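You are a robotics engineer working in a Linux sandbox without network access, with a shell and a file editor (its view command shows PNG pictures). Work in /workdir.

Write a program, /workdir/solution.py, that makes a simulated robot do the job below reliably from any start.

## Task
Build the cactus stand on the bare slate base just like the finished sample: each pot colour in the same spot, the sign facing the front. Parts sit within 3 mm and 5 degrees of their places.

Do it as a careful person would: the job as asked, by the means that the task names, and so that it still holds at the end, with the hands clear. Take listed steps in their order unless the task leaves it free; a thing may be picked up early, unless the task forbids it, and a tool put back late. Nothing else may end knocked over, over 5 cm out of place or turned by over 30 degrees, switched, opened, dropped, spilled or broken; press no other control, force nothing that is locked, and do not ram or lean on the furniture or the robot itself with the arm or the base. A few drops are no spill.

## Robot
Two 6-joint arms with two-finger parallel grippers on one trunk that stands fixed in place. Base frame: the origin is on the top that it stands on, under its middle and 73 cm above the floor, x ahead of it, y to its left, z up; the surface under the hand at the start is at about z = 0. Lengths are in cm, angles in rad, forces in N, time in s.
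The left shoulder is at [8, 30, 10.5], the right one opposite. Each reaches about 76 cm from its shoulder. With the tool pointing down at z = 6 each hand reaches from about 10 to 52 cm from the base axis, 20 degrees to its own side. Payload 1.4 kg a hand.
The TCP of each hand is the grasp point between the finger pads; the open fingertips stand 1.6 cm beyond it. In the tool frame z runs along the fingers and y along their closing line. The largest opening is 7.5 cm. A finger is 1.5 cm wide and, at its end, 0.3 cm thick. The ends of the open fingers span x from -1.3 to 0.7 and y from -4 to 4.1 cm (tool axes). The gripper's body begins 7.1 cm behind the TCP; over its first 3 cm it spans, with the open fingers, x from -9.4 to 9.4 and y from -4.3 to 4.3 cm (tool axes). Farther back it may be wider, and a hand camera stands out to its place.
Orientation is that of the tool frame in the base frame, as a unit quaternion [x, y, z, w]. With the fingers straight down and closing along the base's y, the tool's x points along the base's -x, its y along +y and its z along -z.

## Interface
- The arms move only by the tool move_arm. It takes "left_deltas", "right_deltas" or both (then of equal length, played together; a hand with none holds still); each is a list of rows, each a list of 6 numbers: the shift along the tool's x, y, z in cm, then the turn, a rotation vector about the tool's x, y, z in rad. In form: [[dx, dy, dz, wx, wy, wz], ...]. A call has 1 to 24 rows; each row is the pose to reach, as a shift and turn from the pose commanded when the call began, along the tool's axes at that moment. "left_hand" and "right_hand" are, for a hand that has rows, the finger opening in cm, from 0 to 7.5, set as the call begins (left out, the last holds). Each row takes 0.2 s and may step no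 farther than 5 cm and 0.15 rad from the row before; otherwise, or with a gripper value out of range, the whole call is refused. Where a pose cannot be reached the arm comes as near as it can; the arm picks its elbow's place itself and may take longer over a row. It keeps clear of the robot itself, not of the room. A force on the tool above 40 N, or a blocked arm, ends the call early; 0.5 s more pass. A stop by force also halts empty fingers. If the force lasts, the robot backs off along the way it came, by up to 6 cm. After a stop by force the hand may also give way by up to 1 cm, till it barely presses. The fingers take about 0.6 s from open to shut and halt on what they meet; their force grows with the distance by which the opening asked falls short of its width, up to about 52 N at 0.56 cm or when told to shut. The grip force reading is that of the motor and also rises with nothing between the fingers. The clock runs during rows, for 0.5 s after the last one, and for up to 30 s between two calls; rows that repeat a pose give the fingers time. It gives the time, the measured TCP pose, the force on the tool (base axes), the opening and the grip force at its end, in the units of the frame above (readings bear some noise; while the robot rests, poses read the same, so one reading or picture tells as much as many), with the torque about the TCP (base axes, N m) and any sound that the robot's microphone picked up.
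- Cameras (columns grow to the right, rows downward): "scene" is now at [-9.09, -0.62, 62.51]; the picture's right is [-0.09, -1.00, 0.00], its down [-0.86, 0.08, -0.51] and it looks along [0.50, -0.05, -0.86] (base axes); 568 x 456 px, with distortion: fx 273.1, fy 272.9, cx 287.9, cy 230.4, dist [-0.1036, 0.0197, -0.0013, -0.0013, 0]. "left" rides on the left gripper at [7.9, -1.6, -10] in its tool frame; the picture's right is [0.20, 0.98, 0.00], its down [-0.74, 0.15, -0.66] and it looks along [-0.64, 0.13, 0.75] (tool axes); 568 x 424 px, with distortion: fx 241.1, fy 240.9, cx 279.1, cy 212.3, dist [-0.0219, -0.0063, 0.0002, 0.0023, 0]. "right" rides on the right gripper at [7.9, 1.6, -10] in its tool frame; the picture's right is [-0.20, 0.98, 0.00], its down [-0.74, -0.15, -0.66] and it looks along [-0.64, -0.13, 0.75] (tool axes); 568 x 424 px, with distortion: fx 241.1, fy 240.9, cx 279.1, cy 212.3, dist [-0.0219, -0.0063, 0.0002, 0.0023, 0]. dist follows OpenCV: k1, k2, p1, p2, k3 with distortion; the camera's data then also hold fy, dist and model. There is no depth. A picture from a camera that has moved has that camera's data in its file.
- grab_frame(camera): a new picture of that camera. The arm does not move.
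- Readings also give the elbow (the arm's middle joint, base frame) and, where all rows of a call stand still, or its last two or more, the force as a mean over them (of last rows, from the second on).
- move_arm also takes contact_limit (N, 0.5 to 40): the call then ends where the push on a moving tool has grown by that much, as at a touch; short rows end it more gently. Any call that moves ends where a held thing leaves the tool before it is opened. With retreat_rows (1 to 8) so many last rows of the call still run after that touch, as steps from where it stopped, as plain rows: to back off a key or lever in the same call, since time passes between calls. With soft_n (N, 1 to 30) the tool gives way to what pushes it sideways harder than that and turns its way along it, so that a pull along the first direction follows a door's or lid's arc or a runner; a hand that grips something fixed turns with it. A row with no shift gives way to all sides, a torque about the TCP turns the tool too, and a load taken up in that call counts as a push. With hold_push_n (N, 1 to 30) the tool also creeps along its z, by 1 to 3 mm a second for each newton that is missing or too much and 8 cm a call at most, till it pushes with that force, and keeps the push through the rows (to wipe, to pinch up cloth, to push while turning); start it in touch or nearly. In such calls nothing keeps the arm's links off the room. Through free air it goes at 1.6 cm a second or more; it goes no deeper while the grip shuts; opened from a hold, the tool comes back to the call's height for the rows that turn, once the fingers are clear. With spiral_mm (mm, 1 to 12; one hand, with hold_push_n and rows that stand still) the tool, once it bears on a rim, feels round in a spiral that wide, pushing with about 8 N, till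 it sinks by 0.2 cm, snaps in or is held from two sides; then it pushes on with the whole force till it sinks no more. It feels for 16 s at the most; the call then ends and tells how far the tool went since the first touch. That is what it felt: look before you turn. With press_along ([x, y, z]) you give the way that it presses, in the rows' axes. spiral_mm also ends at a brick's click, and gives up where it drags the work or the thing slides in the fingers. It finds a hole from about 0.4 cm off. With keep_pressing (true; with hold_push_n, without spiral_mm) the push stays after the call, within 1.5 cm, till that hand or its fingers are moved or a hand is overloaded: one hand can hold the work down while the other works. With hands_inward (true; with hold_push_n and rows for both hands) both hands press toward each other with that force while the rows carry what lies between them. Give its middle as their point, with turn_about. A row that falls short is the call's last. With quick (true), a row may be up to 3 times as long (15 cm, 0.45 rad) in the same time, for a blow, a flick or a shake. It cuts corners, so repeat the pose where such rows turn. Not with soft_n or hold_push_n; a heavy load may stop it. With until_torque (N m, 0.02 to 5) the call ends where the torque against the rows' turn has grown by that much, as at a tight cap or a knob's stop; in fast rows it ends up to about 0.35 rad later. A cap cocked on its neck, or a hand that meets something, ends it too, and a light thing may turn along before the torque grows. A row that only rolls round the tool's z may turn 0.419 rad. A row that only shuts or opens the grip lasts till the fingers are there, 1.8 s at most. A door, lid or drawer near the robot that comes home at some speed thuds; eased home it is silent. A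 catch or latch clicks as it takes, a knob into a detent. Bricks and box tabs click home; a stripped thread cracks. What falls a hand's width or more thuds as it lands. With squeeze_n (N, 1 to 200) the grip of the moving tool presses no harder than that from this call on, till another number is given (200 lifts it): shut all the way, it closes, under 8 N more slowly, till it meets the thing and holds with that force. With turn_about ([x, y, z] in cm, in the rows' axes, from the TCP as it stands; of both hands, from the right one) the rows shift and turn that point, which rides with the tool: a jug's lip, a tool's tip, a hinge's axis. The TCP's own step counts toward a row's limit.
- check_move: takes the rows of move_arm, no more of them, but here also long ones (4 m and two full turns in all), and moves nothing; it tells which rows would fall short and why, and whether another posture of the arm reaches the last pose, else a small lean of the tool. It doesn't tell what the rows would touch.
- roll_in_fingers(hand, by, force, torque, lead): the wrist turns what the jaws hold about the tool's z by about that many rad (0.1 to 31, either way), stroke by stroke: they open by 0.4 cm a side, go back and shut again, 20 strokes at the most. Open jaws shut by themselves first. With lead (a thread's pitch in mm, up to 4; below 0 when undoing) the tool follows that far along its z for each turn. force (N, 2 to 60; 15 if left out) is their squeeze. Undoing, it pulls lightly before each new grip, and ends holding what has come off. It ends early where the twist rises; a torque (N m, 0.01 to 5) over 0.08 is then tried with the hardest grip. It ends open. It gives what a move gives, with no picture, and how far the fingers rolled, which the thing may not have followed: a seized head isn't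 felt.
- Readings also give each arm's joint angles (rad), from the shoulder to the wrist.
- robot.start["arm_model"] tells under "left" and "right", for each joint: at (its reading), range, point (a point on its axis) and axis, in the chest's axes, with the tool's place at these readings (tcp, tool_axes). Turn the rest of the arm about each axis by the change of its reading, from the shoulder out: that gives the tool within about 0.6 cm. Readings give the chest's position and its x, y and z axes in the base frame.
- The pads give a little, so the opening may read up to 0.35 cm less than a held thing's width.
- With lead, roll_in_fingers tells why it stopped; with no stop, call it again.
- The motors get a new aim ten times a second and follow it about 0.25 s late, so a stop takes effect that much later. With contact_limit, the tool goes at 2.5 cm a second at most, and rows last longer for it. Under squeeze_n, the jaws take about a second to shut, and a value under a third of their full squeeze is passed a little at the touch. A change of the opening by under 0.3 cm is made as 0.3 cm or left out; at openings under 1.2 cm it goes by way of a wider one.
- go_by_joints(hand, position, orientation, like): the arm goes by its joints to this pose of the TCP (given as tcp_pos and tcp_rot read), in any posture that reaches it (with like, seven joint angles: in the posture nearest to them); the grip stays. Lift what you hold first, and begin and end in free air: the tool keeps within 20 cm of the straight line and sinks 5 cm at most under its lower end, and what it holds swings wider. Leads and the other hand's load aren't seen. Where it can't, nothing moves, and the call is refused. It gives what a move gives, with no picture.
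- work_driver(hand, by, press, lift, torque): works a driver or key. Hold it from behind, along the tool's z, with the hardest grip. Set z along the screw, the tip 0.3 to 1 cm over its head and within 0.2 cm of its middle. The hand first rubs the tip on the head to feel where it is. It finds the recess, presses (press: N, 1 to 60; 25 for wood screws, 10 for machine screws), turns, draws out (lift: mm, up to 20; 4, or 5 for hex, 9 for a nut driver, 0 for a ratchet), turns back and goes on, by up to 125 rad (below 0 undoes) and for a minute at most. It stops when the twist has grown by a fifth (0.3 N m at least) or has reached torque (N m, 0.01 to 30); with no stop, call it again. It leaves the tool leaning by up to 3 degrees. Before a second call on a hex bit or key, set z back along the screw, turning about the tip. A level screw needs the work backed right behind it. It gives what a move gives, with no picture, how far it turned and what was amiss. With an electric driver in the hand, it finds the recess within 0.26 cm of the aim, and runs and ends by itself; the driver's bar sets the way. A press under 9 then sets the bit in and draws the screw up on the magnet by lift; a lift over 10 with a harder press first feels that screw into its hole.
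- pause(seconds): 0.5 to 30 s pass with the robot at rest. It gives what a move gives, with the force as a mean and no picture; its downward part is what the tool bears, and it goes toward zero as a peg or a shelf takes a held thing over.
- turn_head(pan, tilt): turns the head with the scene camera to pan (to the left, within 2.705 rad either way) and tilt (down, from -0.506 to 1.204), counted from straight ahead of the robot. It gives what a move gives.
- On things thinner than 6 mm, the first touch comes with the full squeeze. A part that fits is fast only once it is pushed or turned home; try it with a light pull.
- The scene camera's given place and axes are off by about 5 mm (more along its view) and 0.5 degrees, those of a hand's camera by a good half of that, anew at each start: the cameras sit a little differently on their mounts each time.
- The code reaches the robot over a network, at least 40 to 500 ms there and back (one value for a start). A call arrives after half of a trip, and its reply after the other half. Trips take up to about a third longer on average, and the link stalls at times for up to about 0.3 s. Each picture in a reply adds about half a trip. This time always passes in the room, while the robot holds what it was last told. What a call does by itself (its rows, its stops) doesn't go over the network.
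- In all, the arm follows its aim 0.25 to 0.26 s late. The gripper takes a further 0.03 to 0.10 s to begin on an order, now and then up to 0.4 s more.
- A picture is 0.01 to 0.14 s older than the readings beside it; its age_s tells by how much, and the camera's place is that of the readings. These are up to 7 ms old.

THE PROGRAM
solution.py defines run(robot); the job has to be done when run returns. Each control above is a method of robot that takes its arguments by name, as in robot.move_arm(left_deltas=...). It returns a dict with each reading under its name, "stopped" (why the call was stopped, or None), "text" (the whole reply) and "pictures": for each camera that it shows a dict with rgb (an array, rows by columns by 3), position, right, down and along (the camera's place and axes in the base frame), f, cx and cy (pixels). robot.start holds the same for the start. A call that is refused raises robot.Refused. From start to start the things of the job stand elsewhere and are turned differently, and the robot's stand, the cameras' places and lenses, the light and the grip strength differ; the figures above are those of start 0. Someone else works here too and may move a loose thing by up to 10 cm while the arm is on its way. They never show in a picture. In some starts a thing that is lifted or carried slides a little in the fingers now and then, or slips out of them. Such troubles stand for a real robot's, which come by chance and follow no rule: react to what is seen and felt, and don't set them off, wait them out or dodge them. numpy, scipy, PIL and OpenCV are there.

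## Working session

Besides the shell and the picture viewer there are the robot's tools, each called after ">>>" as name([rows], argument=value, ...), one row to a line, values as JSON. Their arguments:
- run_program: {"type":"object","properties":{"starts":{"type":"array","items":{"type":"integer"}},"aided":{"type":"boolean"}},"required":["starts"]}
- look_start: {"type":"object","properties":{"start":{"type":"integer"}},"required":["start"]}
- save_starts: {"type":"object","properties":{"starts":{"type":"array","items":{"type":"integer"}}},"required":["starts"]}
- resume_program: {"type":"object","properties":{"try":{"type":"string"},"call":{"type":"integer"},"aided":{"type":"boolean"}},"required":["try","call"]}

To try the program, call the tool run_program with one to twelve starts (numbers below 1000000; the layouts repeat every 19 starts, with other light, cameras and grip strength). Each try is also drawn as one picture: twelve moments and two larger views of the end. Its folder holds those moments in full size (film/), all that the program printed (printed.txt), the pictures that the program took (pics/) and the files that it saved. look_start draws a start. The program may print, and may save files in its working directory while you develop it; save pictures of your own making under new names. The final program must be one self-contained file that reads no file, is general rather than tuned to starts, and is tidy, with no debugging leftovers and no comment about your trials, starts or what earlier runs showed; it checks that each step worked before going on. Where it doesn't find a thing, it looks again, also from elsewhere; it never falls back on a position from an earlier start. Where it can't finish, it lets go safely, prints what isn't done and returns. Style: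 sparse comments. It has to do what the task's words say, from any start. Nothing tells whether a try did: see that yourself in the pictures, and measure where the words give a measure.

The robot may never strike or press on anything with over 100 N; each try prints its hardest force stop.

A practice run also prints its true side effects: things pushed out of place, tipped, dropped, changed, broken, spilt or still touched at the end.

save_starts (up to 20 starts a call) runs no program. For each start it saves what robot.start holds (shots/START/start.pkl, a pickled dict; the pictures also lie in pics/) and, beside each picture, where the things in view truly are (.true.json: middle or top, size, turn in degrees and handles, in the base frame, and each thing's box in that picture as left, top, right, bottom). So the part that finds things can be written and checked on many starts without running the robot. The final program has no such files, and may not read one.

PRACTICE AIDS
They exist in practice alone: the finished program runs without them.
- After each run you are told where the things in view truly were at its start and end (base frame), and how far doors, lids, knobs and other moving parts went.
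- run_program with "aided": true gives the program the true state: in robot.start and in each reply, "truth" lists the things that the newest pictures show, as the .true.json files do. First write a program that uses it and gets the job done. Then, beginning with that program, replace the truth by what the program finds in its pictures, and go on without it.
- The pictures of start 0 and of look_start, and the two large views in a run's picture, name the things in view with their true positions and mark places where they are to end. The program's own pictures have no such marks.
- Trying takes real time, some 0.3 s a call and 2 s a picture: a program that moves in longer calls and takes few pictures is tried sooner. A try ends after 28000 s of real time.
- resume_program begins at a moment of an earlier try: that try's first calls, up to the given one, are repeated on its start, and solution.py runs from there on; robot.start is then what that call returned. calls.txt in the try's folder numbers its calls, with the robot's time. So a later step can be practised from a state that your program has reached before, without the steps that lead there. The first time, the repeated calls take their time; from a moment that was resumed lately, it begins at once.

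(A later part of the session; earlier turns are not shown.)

```bash
cd /workdir && cat src/d_arm.py src/e_room.py
```

```text
# ---------------------------------------------------------------- an arm

JOINTS = [0, 1, 3, 4, 5, 6]
FRICTION = np.array([0.007, 0.017, 0.015, 0.011, 0.012, 0.011])
SCATTER = np.array([0.0025, 0.003, 0.004, 0.003, 0.0025, 0.0025])
STIFFNESS = np.array([8000, 8000, 8000, 1000, 1000, 1000])
PLAY = np.array([0.18, 0.05, 0.02, 0.02, 0.1, 0.065]) * DEG
# What the motors don't read: joint offsets, sag under gravity, the tool's seat and the foot's seat.
USUAL = np.r_[np.zeros(6), np.array([0, 0.2, -0.15, 1.6, 2.8, -1]) * DEG, 0.24, 0, -0.1, np.zeros(9)]
UNUSUAL = np.r_[np.array([1, 1, 1, 3, 3, 3, 0.01, 0.5, 0.5, 1.5, 1.5, 1]) * DEG, [0.08] * 3, [0.4 * DEG] * 3,
                0.6, 0.6, 0.08, 0.002, 0.002, 0.015]


class Trouble(Exception):
    pass


class Stopped(Trouble):
    pass


class Arm:
    def __init__(self, robot, name):
        self.robot, self.name, self.side = robot, name, 1 if name == "right" else -1
        start = robot.start
        model = start["arm_model"][name]
        chest = pose(start["chest position"], frame(*start["chest axes"]))
        self.zero, self.limits = np.array(model["at"])[JOINTS], np.array(model["range"])[JOINTS]
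        self.points = apply(chest, np.array(model["point"])[JOINTS])
        self.axes = unit(np.array(model["axis"])[JOINTS]) @ chest[:3, :3].T
        self.home = chest @ pose(model["tcp"], frame(*model["tool_axes"]))
        self.errors, self.friction, self.play = USUAL.copy(), FRICTION.copy(), np.zeros(6)
        self.read(start)
        self.mount = inv(self.told) @ View(start["pictures"][name]).told
        self.aim, self.aim_known = self.motor.copy(), False
        self.lens = View(start["pictures"][name])
        self.lens.rgb = None
        self.opening, self.load = self.width, None

    def read(self, reply):
        get = {key[len(self.name) + 1:]: value for key, value in reply.items() if key.startswith(self.name)}
        self.told = pose(get["tcp_pos"], Rotation.from_quat(get["tcp_rot"]).as_matrix())
        self.width, self.force = get["gripper_width"], np.array(get["contact_force"], float)
        q = np.array(get["joint angles"])[JOINTS]
        T, J = self.jacobian(q)
        w = np.array([0.05, 0.05, 0.05, 1, 1, 1])
        J, e = J * w[:, None], self.miss(T, self.told) * w
        self.motor = q + np.linalg.solve(J.T @ J + np.eye(6), J.T @ e)
        self.torque = np.array(get["wrist_torque"])  #DEBUG

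    @property
    def q(self):
        """The joints' angles, which trail the motors' by their play."""
        return self.motor - PLAY * self.play

    # kinematics

    def chain(self, q):
        R, p = np.eye(3), np.zeros(3)
        axes, points = np.empty((6, 3)), np.empty((6, 3))
        for i in range(6):
            axes[i], points[i] = R @ self.axes[i], R @ self.points[i] + p
            R = R @ rot(self.axes[i] * (q[i] - self.zero[i]))
            p = points[i] - R @ self.points[i]
        return pose(p, R) @ self.home, axes, points

    def jacobian(self, q):
        T, axes, points = self.chain(q)
        return T, np.vstack([np.cross(axes, T[:3, 3] - points).T, axes.T])

    @staticmethod
    def miss(T, goal):
        return np.r_[goal[:3, 3] - T[:3, 3], rotvec(goal[:3, :3] @ T[:3, :3].T)]

    def tool_at(self, q, errors=None):
        """Where the tool truly is at these joint angles."""
        errors = self.errors if errors is None else errors
        T, axes, points = self.chain(q)
        lever = np.zeros(6)
        for mass, at, last in ((0.5, points[2], 2), (0.5, points[3], 3), (1.0, T[:3, 3] - 10 * T[:3, 2], 6)):
            d = at - points[:last]
            lever[:last] += mass * (d[:, 0] * axes[:last, 1] - d[:, 1] * axes[:last, 0]) / 30
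        T = self.chain(q + errors[:6] + errors[6:12] * lever)[0]
        return pose(errors[18:21], rot(errors[21:])) @ nudge(T, errors[12:18])

    @property
    def tool(self):
        return self.tool_at(self.q)

    def solve(self, goal, q=None, margin=0.035):
        """Joint angles that put the tool at goal, and by how much (cm) they miss it."""
        if q is None:
            away = goal[:3, 3] - 14 * goal[:3, 2] - self.points[0]
            turn = np.arctan2(away[1], away[0])
            roll = wrap(turn - np.arctan2(-goal[0, 1], goal[1, 1]))
            q = np.array([self.side * turn, 0.1, 1.7, 1.1, 1.57, self.side * roll])
        low, high = self.limits[:, 0] + margin, self.limits[:, 1] - margin
        q, w = np.clip(q, low, high), np.array([1, 1, 1, 8, 8, 8])
        for _ in range(25):
            J, e = self.jacobian(q)[1] * w[:, None], self.miss(self.tool_at(q), goal) * w
            step = np.linalg.solve(J.T @ J + 0.2 * np.eye(6), J.T @ e)
            J = J * ~((q <= low) & (step < 0) | (q >= high) & (step > 0))
            step = np.linalg.solve(J.T @ J + 0.2 * np.eye(6), J.T @ e)
            q = np.clip(q + step * min(1, 0.4 / (np.abs(step).max() + 1e-9)), low, high)
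            if np.abs(step).max() < 3e-4:
                break
        return q, np.linalg.norm(e)

    # motion

    def jump(self, q):
        T = self.chain(q)[0]
        self.read(self.robot.go_by_joints(hand=self.name, position=T[:3, 3].tolist(),
                                          orientation=Rotation.from_matrix(T[:3, :3]).as_quat().tolist(),
                                          like=np.insert(q, 2, 0.0).tolist()))
        self.aim, self.aim_known = q.copy(), True

    def send(self, aims, opening=None, **options):
        """Gives the motors these aims, a row each."""
        rows = [self.aim]
        for q in aims:
            step = gap(self.chain(rows[-1])[0], self.chain(q)[0])
            parts = 1 + int(max(np.linalg.norm(step[:3]) / 4.3, np.linalg.norm(step[3:]) / 0.125))
            rows += list(np.linspace(rows[-1], q, parts + 1)[1:])
        if opening is not None:
            self.opening = options[self.name + "_hand"] = float(opening)
        for k in range(1, len(rows), 24):
            part, origin, motor = rows[k:k + 24], self.chain(self.aim)[0], self.motor
            options[self.name + "_deltas"] = [gap(origin, self.chain(q)[0]).tolist() for q in part]
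            reply = self.robot.move_arm(**options)
            self.read(reply)
            for q in part[:-1] + [None]:
                moved = self.motor if q is None else np.clip(motor, q - self.friction, q + self.friction)
                self.play, motor = np.clip(self.play + (moved - motor) / PLAY, -1, 1), moved
            self.aim = part[-1].copy()
            if reply["stopped"] or np.abs(self.aim - self.motor).max() > 0.25:
                self.aim, self.aim_known = self.motor.copy(), False
                raise Stopped(f"the {self.name} arm stopped: {reply['stopped'] or 'it fell short'}")

    def follow(self, path, opening=None, **options):
        """Takes the joints along a path, leading each by its play and friction."""
        at, motor, aims = self.q, self.motor, []
        for q in path:
            way = np.sign(q - at) * (np.abs(q - at) > 0.0015)
            at, motor = np.where(way, q, at), np.where(way, q + way * PLAY, motor)
            aims.append(np.clip(motor + way * self.friction, self.limits[:, 0] + 0.008, self.limits[:, 1] - 0.008))
        self.send(aims, opening, **options)

    def line(self, goal, start=None, q=None, pace=1.5):
        """Joint path that takes the tool straight to goal and eases in; None if it is out of reach."""
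        start, q = self.tool if start is None else start, self.q if q is None else q
        d = gap(start, goal)
        n = 2 + int(max(np.linalg.norm(d[:3]), np.linalg.norm(d[3:]) * 20) / pace)
        path = []
        for s in 1 - (1 - np.arange(1, n + 1) / n) ** 1.5:
            q, off = self.solve(nudge(start, s * d), q)
            if off > 0.25:
                return None
            path.append(q)
        return path

    def glide(self, goal, pace=1.5, opening=None):
        path = self.line(goal, pace=pace)
        if path is None:
            raise Trouble(f"the {self.name} hand can't reach there")
        self.follow(path, opening)

    def error(self, goal, where):
        """The shift and turn that would bring the tool to goal, at the pose where and along its axes."""
        return gap(where, goal @ inv(self.tool) @ where)

    def correct(self, error, where, tolerance):
        """One small step, by those joints that do more good than their jerks do harm."""
        _, axes, points = self.chain(self.q)
        R = where[:3, :3]
        J = np.hstack([np.cross(axes, where[:3, 3] - points) @ R, axes @ R]).T / tolerance[:, None]
        e, noise = error / tolerance, (J ** 2).sum(0) * SCATTER ** 2
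        best = (np.inf, None)
        for used in itertools.product((False, True), repeat=6):
            used, step = np.array(used), np.zeros(6)
            if used.any():
                A = J[:, used]
                step[used] = np.linalg.solve(A.T @ A + 2500 * np.eye(used.sum()), A.T @ e)
                free = np.clip(self.q + step, self.limits[:, 0] + 0.02, self.limits[:, 1] - 0.02) - self.q
                step = np.where(used, free, 0)
                best = min(best, (((e - J @ step) ** 2).sum() + noise[used].sum(), step), key=lambda b: b[0])
        self.step(best[1])

    def step(self, step):
        way, before, idle = np.sign(step), self.motor, 0.6 * (self.aim - self.motor)
        step = step + PLAY * (way - self.play) * np.abs(way)
        self.send([before + np.where(way, step + way * self.friction, np.clip(idle, -self.friction / 2, self.friction / 2))])
        lag = (self.aim - self.motor) * way
        learn = np.where((self.motor - before) * way > 0.0015, 0.15, 0.5) * np.abs(way)
        self.friction = np.clip(self.friction + learn * (lag - self.friction), 0.6 * FRICTION, 1.6 * FRICTION)
        STEPS.append((self.name, step, self.motor - before, self.aim - before, idle))  #DEBUG

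    def settle(self, goal, where, tolerance, steps=8):
        """Brings the tool to goal within tolerance (cm and degrees, at the pose where)."""
        tolerance = np.array(tolerance, float) * [1, 1, 1, DEG, DEG, DEG]
        for k in range(steps + 1):
            error = self.error(goal, where)
            size = np.abs(error / tolerance).max()
            if size < 1 + 0.08 * k or k == steps:
                note("settle", self, k=k, e=error * [1, 1, 1, 57, 57, 57])  #DEBUG
                return size
            self.correct(error, where, tolerance)

    def levers(self, point):
        """How far a point that rides with the tool rises for a radian of each joint."""
        _, axes, points = self.chain(self.q)
        return np.cross(axes, point - points)[:, 2]

    def bearing(self, point, force):
        """What the motors' aims must add to press that point straight down with a force."""
        levers = self.levers(point)
        return -levers * force / STIFFNESS - np.sign(levers[1]) * self.friction * np.eye(6)[1]

    def grip(self, opening, **options):
        self.send([self.motor], opening, **options)

    def picture(self):
        view = View(self.robot.grab_frame(camera=self.name)["pictures"][self.name])
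        view.T = self.tool @ self.mount
        return view

    def fingers(self):
        return Body(gripper_shape(self.side, round(self.width, 2)), inv(self.mount), rides=True)

    def as_body(self):
        """The hand and forearm where they are now, as something to keep clear of and to see past."""
        T = self.tool
        S = copy.copy(gripper_shape(self.side, round(self.width, 2)))
        balls = arm_points(self, self.q, self.width, None)
        balls = balls[(balls[:, 3] > 1) | (np.arange(len(balls)) % 7 == 0)]
        P = apply(inv(T), balls[:, :3])
        S.blocks = np.c_[P, P, np.maximum(balls[:, 3], 1.0)]
        S.radius = np.linalg.norm(P - S.centre, axis=1).max() + 4
        return Body(S, T)


# ---------------------------------------------------------------- keeping clear of things

@functools.lru_cache(64)
def hand_points(opening):
    """Points that cover the hand, in the tool's frame, each with a radius."""
    fingers, body = Shape((1, 1, 1)), Shape((1, 1, 1))
    fingers.solids = gripper_shape(1, opening).solids[:4]
    body.box((-9.3, 6.3), (-4.2, 4.2), (-10, -7.4))
    body.solids.append(np.array([(x, y, z) for x, z in ((6.3, -7.4), (9.4, -8.6), (11, -10.3), (7.9, -13.2))
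                                 for y in (-4, 4)], float))
    wrist = [(0, 0, z, 4.0) for z in (-12, -15, -18)]
    return np.vstack([np.pad(fingers.skin(0.7), ((0, 0), (0, 1))),
                      np.pad(body.skin(1.2), ((0, 0), (0, 1)), constant_values=0.2), wrist])


@functools.lru_cache(64)
def load_points(shape):
    return shape.skin(0.6)


def post_shape(radius, height):
    S = block_shape((-radius, radius), (-radius, radius), (0, height))
    S.blocks = np.array([[0, 0, 0, 0, 0, max(height - radius, 0), radius]], float)
    return S


def distance(points, bodies):
    """Least distance from balls (x, y, z, radius) to the bodies' blocks."""
    least = 6.0
    for b in bodies:
        P = (points[:, :3] - b.T[:3, 3]) @ b.T[:3, :3]
        near = np.linalg.norm(P - b.shape.centre, axis=1) - points[:, 3] < b.shape.radius + least
        if near.any():
            B, P = b.shape.blocks, P[near, None]
            out = np.maximum(B[:, :3] - P, P - B[:, 3:6])
            d = np.linalg.norm(np.maximum(out, 0), axis=2) + np.minimum(out.max(2), 0)
            least = min(least, (d - B[:, 6] - points[near, 3:]).min())
    return least


def arm_points(arm, q, opening, load):
    """Balls that cover the hand, the forearm and a load (shape, pose in the tool's frame)."""
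    T, joints = arm.tool_at(q), arm.chain(q)[2]
    balls = hand_points(round(opening, 1))
    if load is not None:
        balls = np.vstack([balls, np.pad(apply(load[1], load_points(load[0])), ((0, 0), (0, 1)))])
    links = np.vstack([np.linspace(joints[2], joints[3], 8), (joints[3] + joints[4]) / 2, joints[4]])
    return np.vstack([np.c_[apply(T, balls[:, :3]), balls[:, 3]], np.c_[links, np.full(len(links), 4.0)]])


def pole_room(arm, q, opening):
    """Room to the zone round its leaning pole that the robot keeps its hands out of."""
    balls = hand_points(round(opening, 1))
    P = apply(arm.chain(q)[0], balls[:, :3])
    return (np.hypot(P[:, 0] + 0.145 * P[:, 2], P[:, 1]) - balls[:, 3]).min() - 5.3


def clearance(arm, q, bodies, opening, load=None, floor=0.0):
    balls = arm_points(arm, q, opening, load)
    return min(distance(balls, bodies), (balls[:, 2] - balls[:, 3]).min() - floor, pole_room(arm, q, opening))


def resample(arm, corners, step, turn):
    """Joint path through corners in steps of about so many cm or rad, slow at both ends."""
    path = np.vstack([corners[:1]] + [np.linspace(a, b, 9)[1:] for a, b in zip(corners, corners[1:])])
    poses = [arm.chain(q)[0] for q in path]
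    gaps = np.array([gap(a, b) for a, b in zip(poses, poses[1:])])
    length = np.maximum(np.linalg.norm(gaps[:, :3], axis=1) / step, np.linalg.norm(gaps[:, 3:], axis=1) / turn)
    length = np.r_[0, np.cumsum(length + 1e-6)]
    n = int(length[-1]) + 3
    pace = np.minimum(1, np.minimum(np.arange(1, n + 1) / 2, np.arange(n, 0, -1) / 3))
    at = np.cumsum(pace) / pace.sum() * length[-1]
    return np.array([np.interp(at, length, path[:, j]) for j in range(6)]).T


def route(arm, start, goal, bodies, opening, load, margin):
    """Corners of a joint path from start to goal that keeps the margin, over the top if need be."""
    def room(q):
        return clearance(arm, q, bodies, opening, load)

    def climb(q, height, back):
        T, out = arm.tool_at(q), [q]
        rise = height - T[2, 3]
        for s in np.linspace(0, 1, 2 + int(rise / 4))[1:] if rise > 0.5 else ():
            way = EZ - back * (T[:3, 2] - T[2, 2] * EZ)
            out.append(arm.solve(shifted(T, s * rise * way), out[-1])[0])
        return out

    ends = [(arm.tool_at(q)[:3, 3], room(q)) for q in (start, goal)]
    top = max(p[2] for p, _ in ends)
    best = (-9, None)
    for height in [0, top, top + 3] + [h for h in (12, 15, 18, 21, 24, 28, 32) if h > top + 4]:
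        for back in (0, 0.7) if height else (0,):
            corners = climb(start, height, back) + climb(goal, height, back)[::-1]
            worst = 9
            for q in resample(arm, corners, 1.2, 0.08):
                at = arm.tool_at(q)[:3, 3]
                need = min([margin] + [0.7 * free - 0.1 + 0.1 * np.linalg.norm(at - p) for p, free in ends])
                worst = min(worst, room(q) - need)
                if worst < best[0]:
                    break
            if worst >= 0:
                return corners
            best = max(best, (worst, corners), key=lambda b: b[0])
    return best[1] if best[0] > -0.5 * margin else None
```

```bash
cd /workdir && cat src/f_calib.py src/g_note.py src/h_bench.py src/j_place.py
```

```text
# ---------------------------------------------------------------- calibration

def looking_at(arm, target, axes, span, below=20 * DEG):
    """Tool pose whose camera has the target at that span, below the fingers."""
    ray = axes @ arm.mount[:3, :3] @ np.array([0, -np.sin(below), np.cos(below)])
    return pose(target - span * ray - axes @ arm.mount[:3, 3], axes)


def seat_camera(arm, views):
    """Finds where the camera sits, from how it shows the fingers."""
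    found = []
    for view in views:
        fingers = arm.fingers()
        if search(view, [fingers], (), spread(0.3, 0.05), False, 0.7, 2, 14) > 0.5:
            found.append(fingers.T[:3, 3])
    if found:
        arm.mount = inv(pose(np.median(found, 0), arm.mount[:3, :3].T))


class Calibration:
    """Fits an arm's errors to where its camera was seen to be over the base."""
    NOISE = np.diag(np.r_[[0.04] * 3, [0.12 * DEG] * 3] ** 2)

    def __init__(self, arm, base):
        self.arm, self.base, self.shots, self.H = arm, base.copy(), [], np.diag(1 / UNUSUAL ** 2)

    def slopes(self, q):
        T, *near = [inv(self.base) @ self.arm.tool_at(q, self.arm.errors + d) @ self.arm.mount
                    for d in np.eye(25, 24, -1) * 1e-5]
        return T, np.array([gap(T, N) for N in near]).T / 1e-5

    def doubt(self, q):
        J = self.slopes(q)[1]
        return J @ np.linalg.solve(self.H, J.T) + self.NOISE

    def choose(self, candidates, count):
        slopes, H, chosen = [self.slopes(q)[1] for q in candidates], self.H.copy(), []
        W = np.linalg.inv(self.NOISE)
        for _ in range(min(count, len(candidates))):
            gain = [-np.inf if k in chosen else np.linalg.slogdet(H + J.T @ W @ J)[1] for k, J in enumerate(slopes)]
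            chosen.append(int(np.argmax(gain)))
            H += slopes[chosen[-1]].T @ W @ slopes[chosen[-1]]
        return [candidates[k] for k in chosen]

    def add(self, camera, cov):
        self.shots.append((self.arm.q, camera, np.linalg.inv(cov + self.NOISE)))
        for again in (0, 1, 1):
            self.H, pull, self.misfits = np.diag(1 / UNUSUAL ** 2), (USUAL - self.arm.errors) / UNUSUAL ** 2, []
            for q, seen, W in self.shots:
                T, J = self.slopes(q)
                e = gap(T, seen)
                self.misfits.append(np.sqrt(e @ W @ e))
                W = W / (1 + (self.misfits[-1] / 8) ** 2 * again)
                self.H, pull = self.H + J.T @ W @ J, pull + J.T @ W @ e
            self.arm.errors = self.arm.errors + np.linalg.solve(self.H, pull)


#DEBUG>
import pickle, time
np.set_printoptions(precision=2, suppress=True, linewidth=200)
LOG = []; STEPS = []; OUT = open('log.txt', 'w')
def note(tag, arm=None, view=None, bodies=(), **kw):
    rec = dict(tag=tag, kw=kw, arm=arm and arm.name)
    if arm is not None:
        rec.update(q=arm.q.copy(), aim=arm.aim.copy(), tool=arm.tool, mount=arm.mount.copy(), width=arm.width, play=arm.play.copy(), errors=arm.errors.copy(), force=arm.force, torque=arm.torque, motor=arm.motor.copy())
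    if view is not None:
        rec.update(rgb=view.rgb.astype(np.uint8), cam=(view.f, view.c, view.dist, view.told, view.T.copy()),
                   bodies=[(b.name, b.T.copy(), b.rides, b.seen, b.shown) for b in bodies], load=arm and arm.load and (arm.load.name, arm.load.T.copy()))
    LOG.append(rec)
    def f(v):
        try: return np.array2string(np.asarray(v, float).round(2), separator=',').replace(' ', '')
        except Exception: return str(v)
    print(len(LOG) - 1, tag, arm.name[0] if arm else '', *[f'{k}={f(v)}' for k, v in kw.items()], file=OUT, flush=True)
def dump():
    pickle.dump(LOG, open('log.pkl', 'wb')); pickle.dump(STEPS, open('steps.pkl', 'wb'))
#<DEBUG


# ---------------------------------------------------------------- the bench: what is where, and getting about

class Bench:
    def __init__(self, robot):
        self.robot = robot
        self.arms = self.left, self.right = Arm(robot, "left"), Arm(robot, "right")
        self.things, self.calibrated = {}, []
        self.furniture = [Body(post_shape(2.3, 70), pose(R=rot(-0.145 * EY))), Body(post_shape(4.5, 5), pose())]
        for arm in self.arms:
            foot = flat_pose(*arm.points[0, :2], 0)
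            self.furniture += [Body(post_shape(5.5, 18), foot), Body(block_shape((-4, 4), (-10, 10), (0, 0.5)), foot)]

    def obstacles(self, *skip):
        return self.furniture + [b for b in self.things.values() if b not in skip]

    def other(self, arm):
        return self.arms[arm is self.left]

    def travel(self, arm, goal, margin=1.5, opening=None, alone=True):
        """Goes to joint angles around everything known; if alone, the other arm is parked first."""
        if alone:
            self.park(self.other(arm))
        load = arm.load and (arm.load.shape, arm.mount @ arm.load.T)
        bodies = self.obstacles() + [self.other(arm).as_body()]
        corners = route(arm, arm.q, goal, bodies, max(arm.width, opening or 0), load, margin)
        if corners is None:
            raise Trouble(f"no free way for the {arm.name} hand")
        if not arm.aim_known:
            arm.jump(arm.motor)
        arm.follow(resample(arm, corners, *((2.5, 0.09) if load else (3.5, 0.11))), opening)

    def vantage(self, arm, subjects, spans, hiders=(), margin=2.5):
        """Joint angles at which the camera, with open fingers, tells most about where the subjects are."""
        partner = self.other(arm).as_body()
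        fingers = Body(gripper_shape(arm.side, 7.5), inv(arm.mount), rides=True)
        scene = list(dict.fromkeys([fingers, partner, *subjects, *hiders, *self.things.values()]))
        centre = np.mean([apply(b.T, b.shape.centre) for b in subjects], 0)
        away, view, best = centre - arm.points[0], copy.copy(arm.lens), (np.inf, None)
        for turn, lean, span in itertools.product(range(-100, 101, 20), (15, 30, 45), spans):
            axes = tool_axes(np.arctan2(away[1], away[0]) + turn * DEG, lean * DEG)
            q, off = arm.solve(looking_at(arm, centre, axes, span, 16 * DEG), margin=0.08)
            if off > 3 or clearance(arm, q, self.obstacles(), 7.5, floor=3) < margin \
                    or clearance(arm, q, [partner], 7.5) < 5:
                continue
            view.T, cost = arm.tool_at(q) @ arm.mount, 0.002 * np.abs(q - arm.q).max()
            for b in subjects:
                e = outline(view, b, scene, 0.5)
                J = edge_slopes(view, b, e)[0] * (np.minimum(e["size"] / 3, 1.5) * np.where(e["kind"] == CREASE, 0.2, 1))[:, None] ** 0.5
                doubt = np.diag(np.linalg.inv(J.T @ J + spread(1, 10)))
                cost += np.sqrt(doubt[:3].sum() + 16 * doubt[3:].sum() * (b.shape is not POT))
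            best = min(best, (cost, q), key=lambda b: b[0])
        return best[1]

    @staticmethod
    def rest(arm):
        return np.array([-0.85, -0.35, 1.75, 1.45, 1.57, 0.0])

    def park(self, arm):
        if np.abs(arm.q - self.rest(arm)).max() > 0.2:
            self.travel(arm, self.rest(arm), 2.0, alone=False)

    def clear_view(self):
        for arm in self.arms:
            back = arm.solve(pose(arm.points[0] * [1, 1, 0] + [22, 0, 15], tool_axes(0, 5 * DEG)), arm.q)[0]
            arm.follow(resample(arm, [arm.q, back, self.rest(arm)], 3.5, 0.11))
            arm.jump(self.rest(arm))

    def calibrate(self, arm):
        base = self.things["base"]
        cal, centre = Calibration(arm, base.T), apply(base.T, BASE_TOP * EZ)
        away = centre - arm.points[0]
        heading, candidates = np.arctan2(away[1], away[0]), []
        for turn, lean, bend, span in itertools.product((0, -45, 45, -95, 95), (-10, 10, 30), (5, 25, 40), (19, 25)):
            axes = rot(EZ * heading) @ rot(-EY * bend * DEG) @ tool_axes(turn * DEG, lean * DEG)
            goal = looking_at(arm, centre, axes, span)
            if goal[2, 3] > 7:
                q, off = arm.solve(goal, margin=0.1)
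                if off < 0.1 and clearance(arm, q, self.obstacles(), 7.5, floor=2.5) > 3:
                    candidates.append(q)
        plan, views = cal.choose(candidates, 8), []
        while plan:
            q = plan.pop(int(np.argmin([np.abs(q - arm.q).max() for q in plan])))
            self.travel(arm, q, 3.0, 7.5)
            view = arm.picture()
            if not views:
                seat_camera(arm, [view])
                view.T = arm.tool @ arm.mount
            views.append(view)
            info = np.linalg.inv(cal.doubt(arm.q) * 1.5 + np.linalg.inv(spread(0.1, 0.3)))
            others = [arm.fingers()] + [b for b in self.things.values() if b is not base]
            score = search(view, [base], others, info, True, 0.85, 12, 24 if len(cal.shots) > 2 else 48)
            if score > 0.7:
                cal.add(inv(base.T) @ view.T, view.cov)
            note("calibrate", arm, view, [base], score=score, misfits=cal.shots and cal.misfits)
        if len(cal.shots) < 4:
            raise Trouble("the base isn't where it was seen")
        self.calibrated.append(arm)


# ---------------------------------------------------------------- putting a part in its place

class Placing:
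    def __init__(self, job, arm, place, turn):
        self.job, self.arm, self.place, self.turn = job, arm, place, turn
        self.kind = KINDS[arm.load.shape]
        self.aside = self.kind.width < 1

    def seat(self, rise=0.0):
        return self.job.seat(self.place) @ flat_pose(0, 0, self.turn, rise)

    def goal(self, rise):
        """The tool's pose with the part so far above its seat."""
        return self.seat(rise) @ inv(self.arm.mount @ self.arm.load.T)

    def entry(self, rise=0.0):
        return self.seat(rise) @ pose(self.kind.entry)

    def error(self):
        """Where the part's leading end is, from its seat."""
        return gap(self.entry(), self.job.held(self.arm).T @ pose(self.kind.entry))

    def look(self, doubt=0.1):
        found = self.job.watch_stand(self.arm, doubt)
        if found and self.aside:
            self.job.watch_aside(self.arm)
        return found

    def above(self, rim, rise):
        """The pose from which the shoulder alone brings the part down onto a rim."""
        q = self.arm.solve(self.goal(rim), self.arm.q)[0]
        q[1] += rise / self.arm.levers(self.entry(rim)[:3, 3])[1]
        return self.arm.tool_at(q)

    def tell(self, tag):  #DEBUG
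        note(tag, self.arm, e=self.error() * [1, 1, 1, 57, 57, 57], f=self.arm.force)  #DEBUG

    def arrive(self):
        job, arm, helper = self.job, self.arm, self.job.other(self.arm)
        job.travel(arm, arm.solve(self.goal(self.kind.rims[0] + 1.5))[0])
        if not job.watch_stand(arm, 1.0):
            raise Trouble("the stand isn't where it was")
        if self.aside:
            q = job.vantage(helper, [job.held(arm), job.base], (24, 30, 36))
            job.travel(helper, q, 2.5, 7.5, alone=False)
            job.watch_aside(arm)

    def align(self, rim):
        arm, tolerance = self.arm, np.array(self.kind.put)
        arm.glide(self.above(rim, 0.35), 0.7)
        for _ in range(3):
            self.look()
            if arm.settle(self.above(rim, 0.25), self.entry(rim), 1.3 * tolerance, 0) < 1:
                break
            arm.settle(self.above(rim, 0.25), self.entry(rim), tolerance)

    def tap(self, rim):
        """Lets the part down onto a rim, ever more firmly; true if it goes past."""
        arm, point = self.arm, self.entry(rim)[:3, 3]
        q = arm.motor.copy()
        q[1] -= (self.error()[2] - rim) / arm.levers(point)[1]
        for forces in ((0, 1.5), (3, 4), (5.5, 7)):
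            arm.send([q + arm.bearing(point, force) for force in forces])
            self.tell("tap")  #DEBUG
            if self.error()[2] < rim - 0.22 - 0.025 * forces[1]:
                return True
        return False

    def press(self):
        """Pushes the part home; true if it is seen to sit there."""
        arm, point = self.arm, self.entry()[:3, 3]
        for force in (4, 9):
            path = arm.line(self.goal(0), pace=0.3)
            if path is None:
                return False
            arm.send([q + arm.bearing(point, f) for q, f in zip(path, np.linspace(1, force, len(path)))])
            self.look()
            self.tell("press")  #DEBUG
            e = self.error()
            if e[2] + np.abs(e[3:5]) @ self.kind.reach < 0.2:
                return True
        return False

    def release(self):
        job, arm = self.job, self.arm
        part = Body(arm.load.shape, self.seat(), name=arm.load.name)
        arm.send([arm.motor])
        arm.grip(self.kind.width + 1.2)
        arm.load = None
        job.things[part.name] = job.built[self.place] = part
        arm.glide(backed(arm.tool, 1.0), 0.5)
        job.travel(arm, arm.solve(backed(arm.tool, 3.0), arm.q)[0], 0.3)
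        job.watch_stand(arm, 0.3)

    def run(self):
        arm = self.arm
        self.arrive()
        snapshot(self.job, "hover", P=self)  #DEBUG
        for _ in range(10):
            rims = [rim for rim in self.kind.rims if self.error()[2] > rim - 0.45] or self.kind.rims[-1:]
            if self.error()[2] < rims[0] + 0.1:
                arm.glide(shifted(arm.tool, (rims[0] + 0.35 - self.error()[2]) * EZ), 0.4)
            self.align(rims[0])
            self.tell("aligned")  #DEBUG
            if self.tap(rims[0]) and len(rims) == 1 and self.press():
                return self.release()
        raise Trouble(f"the {arm.load.name} doesn't go in")
```

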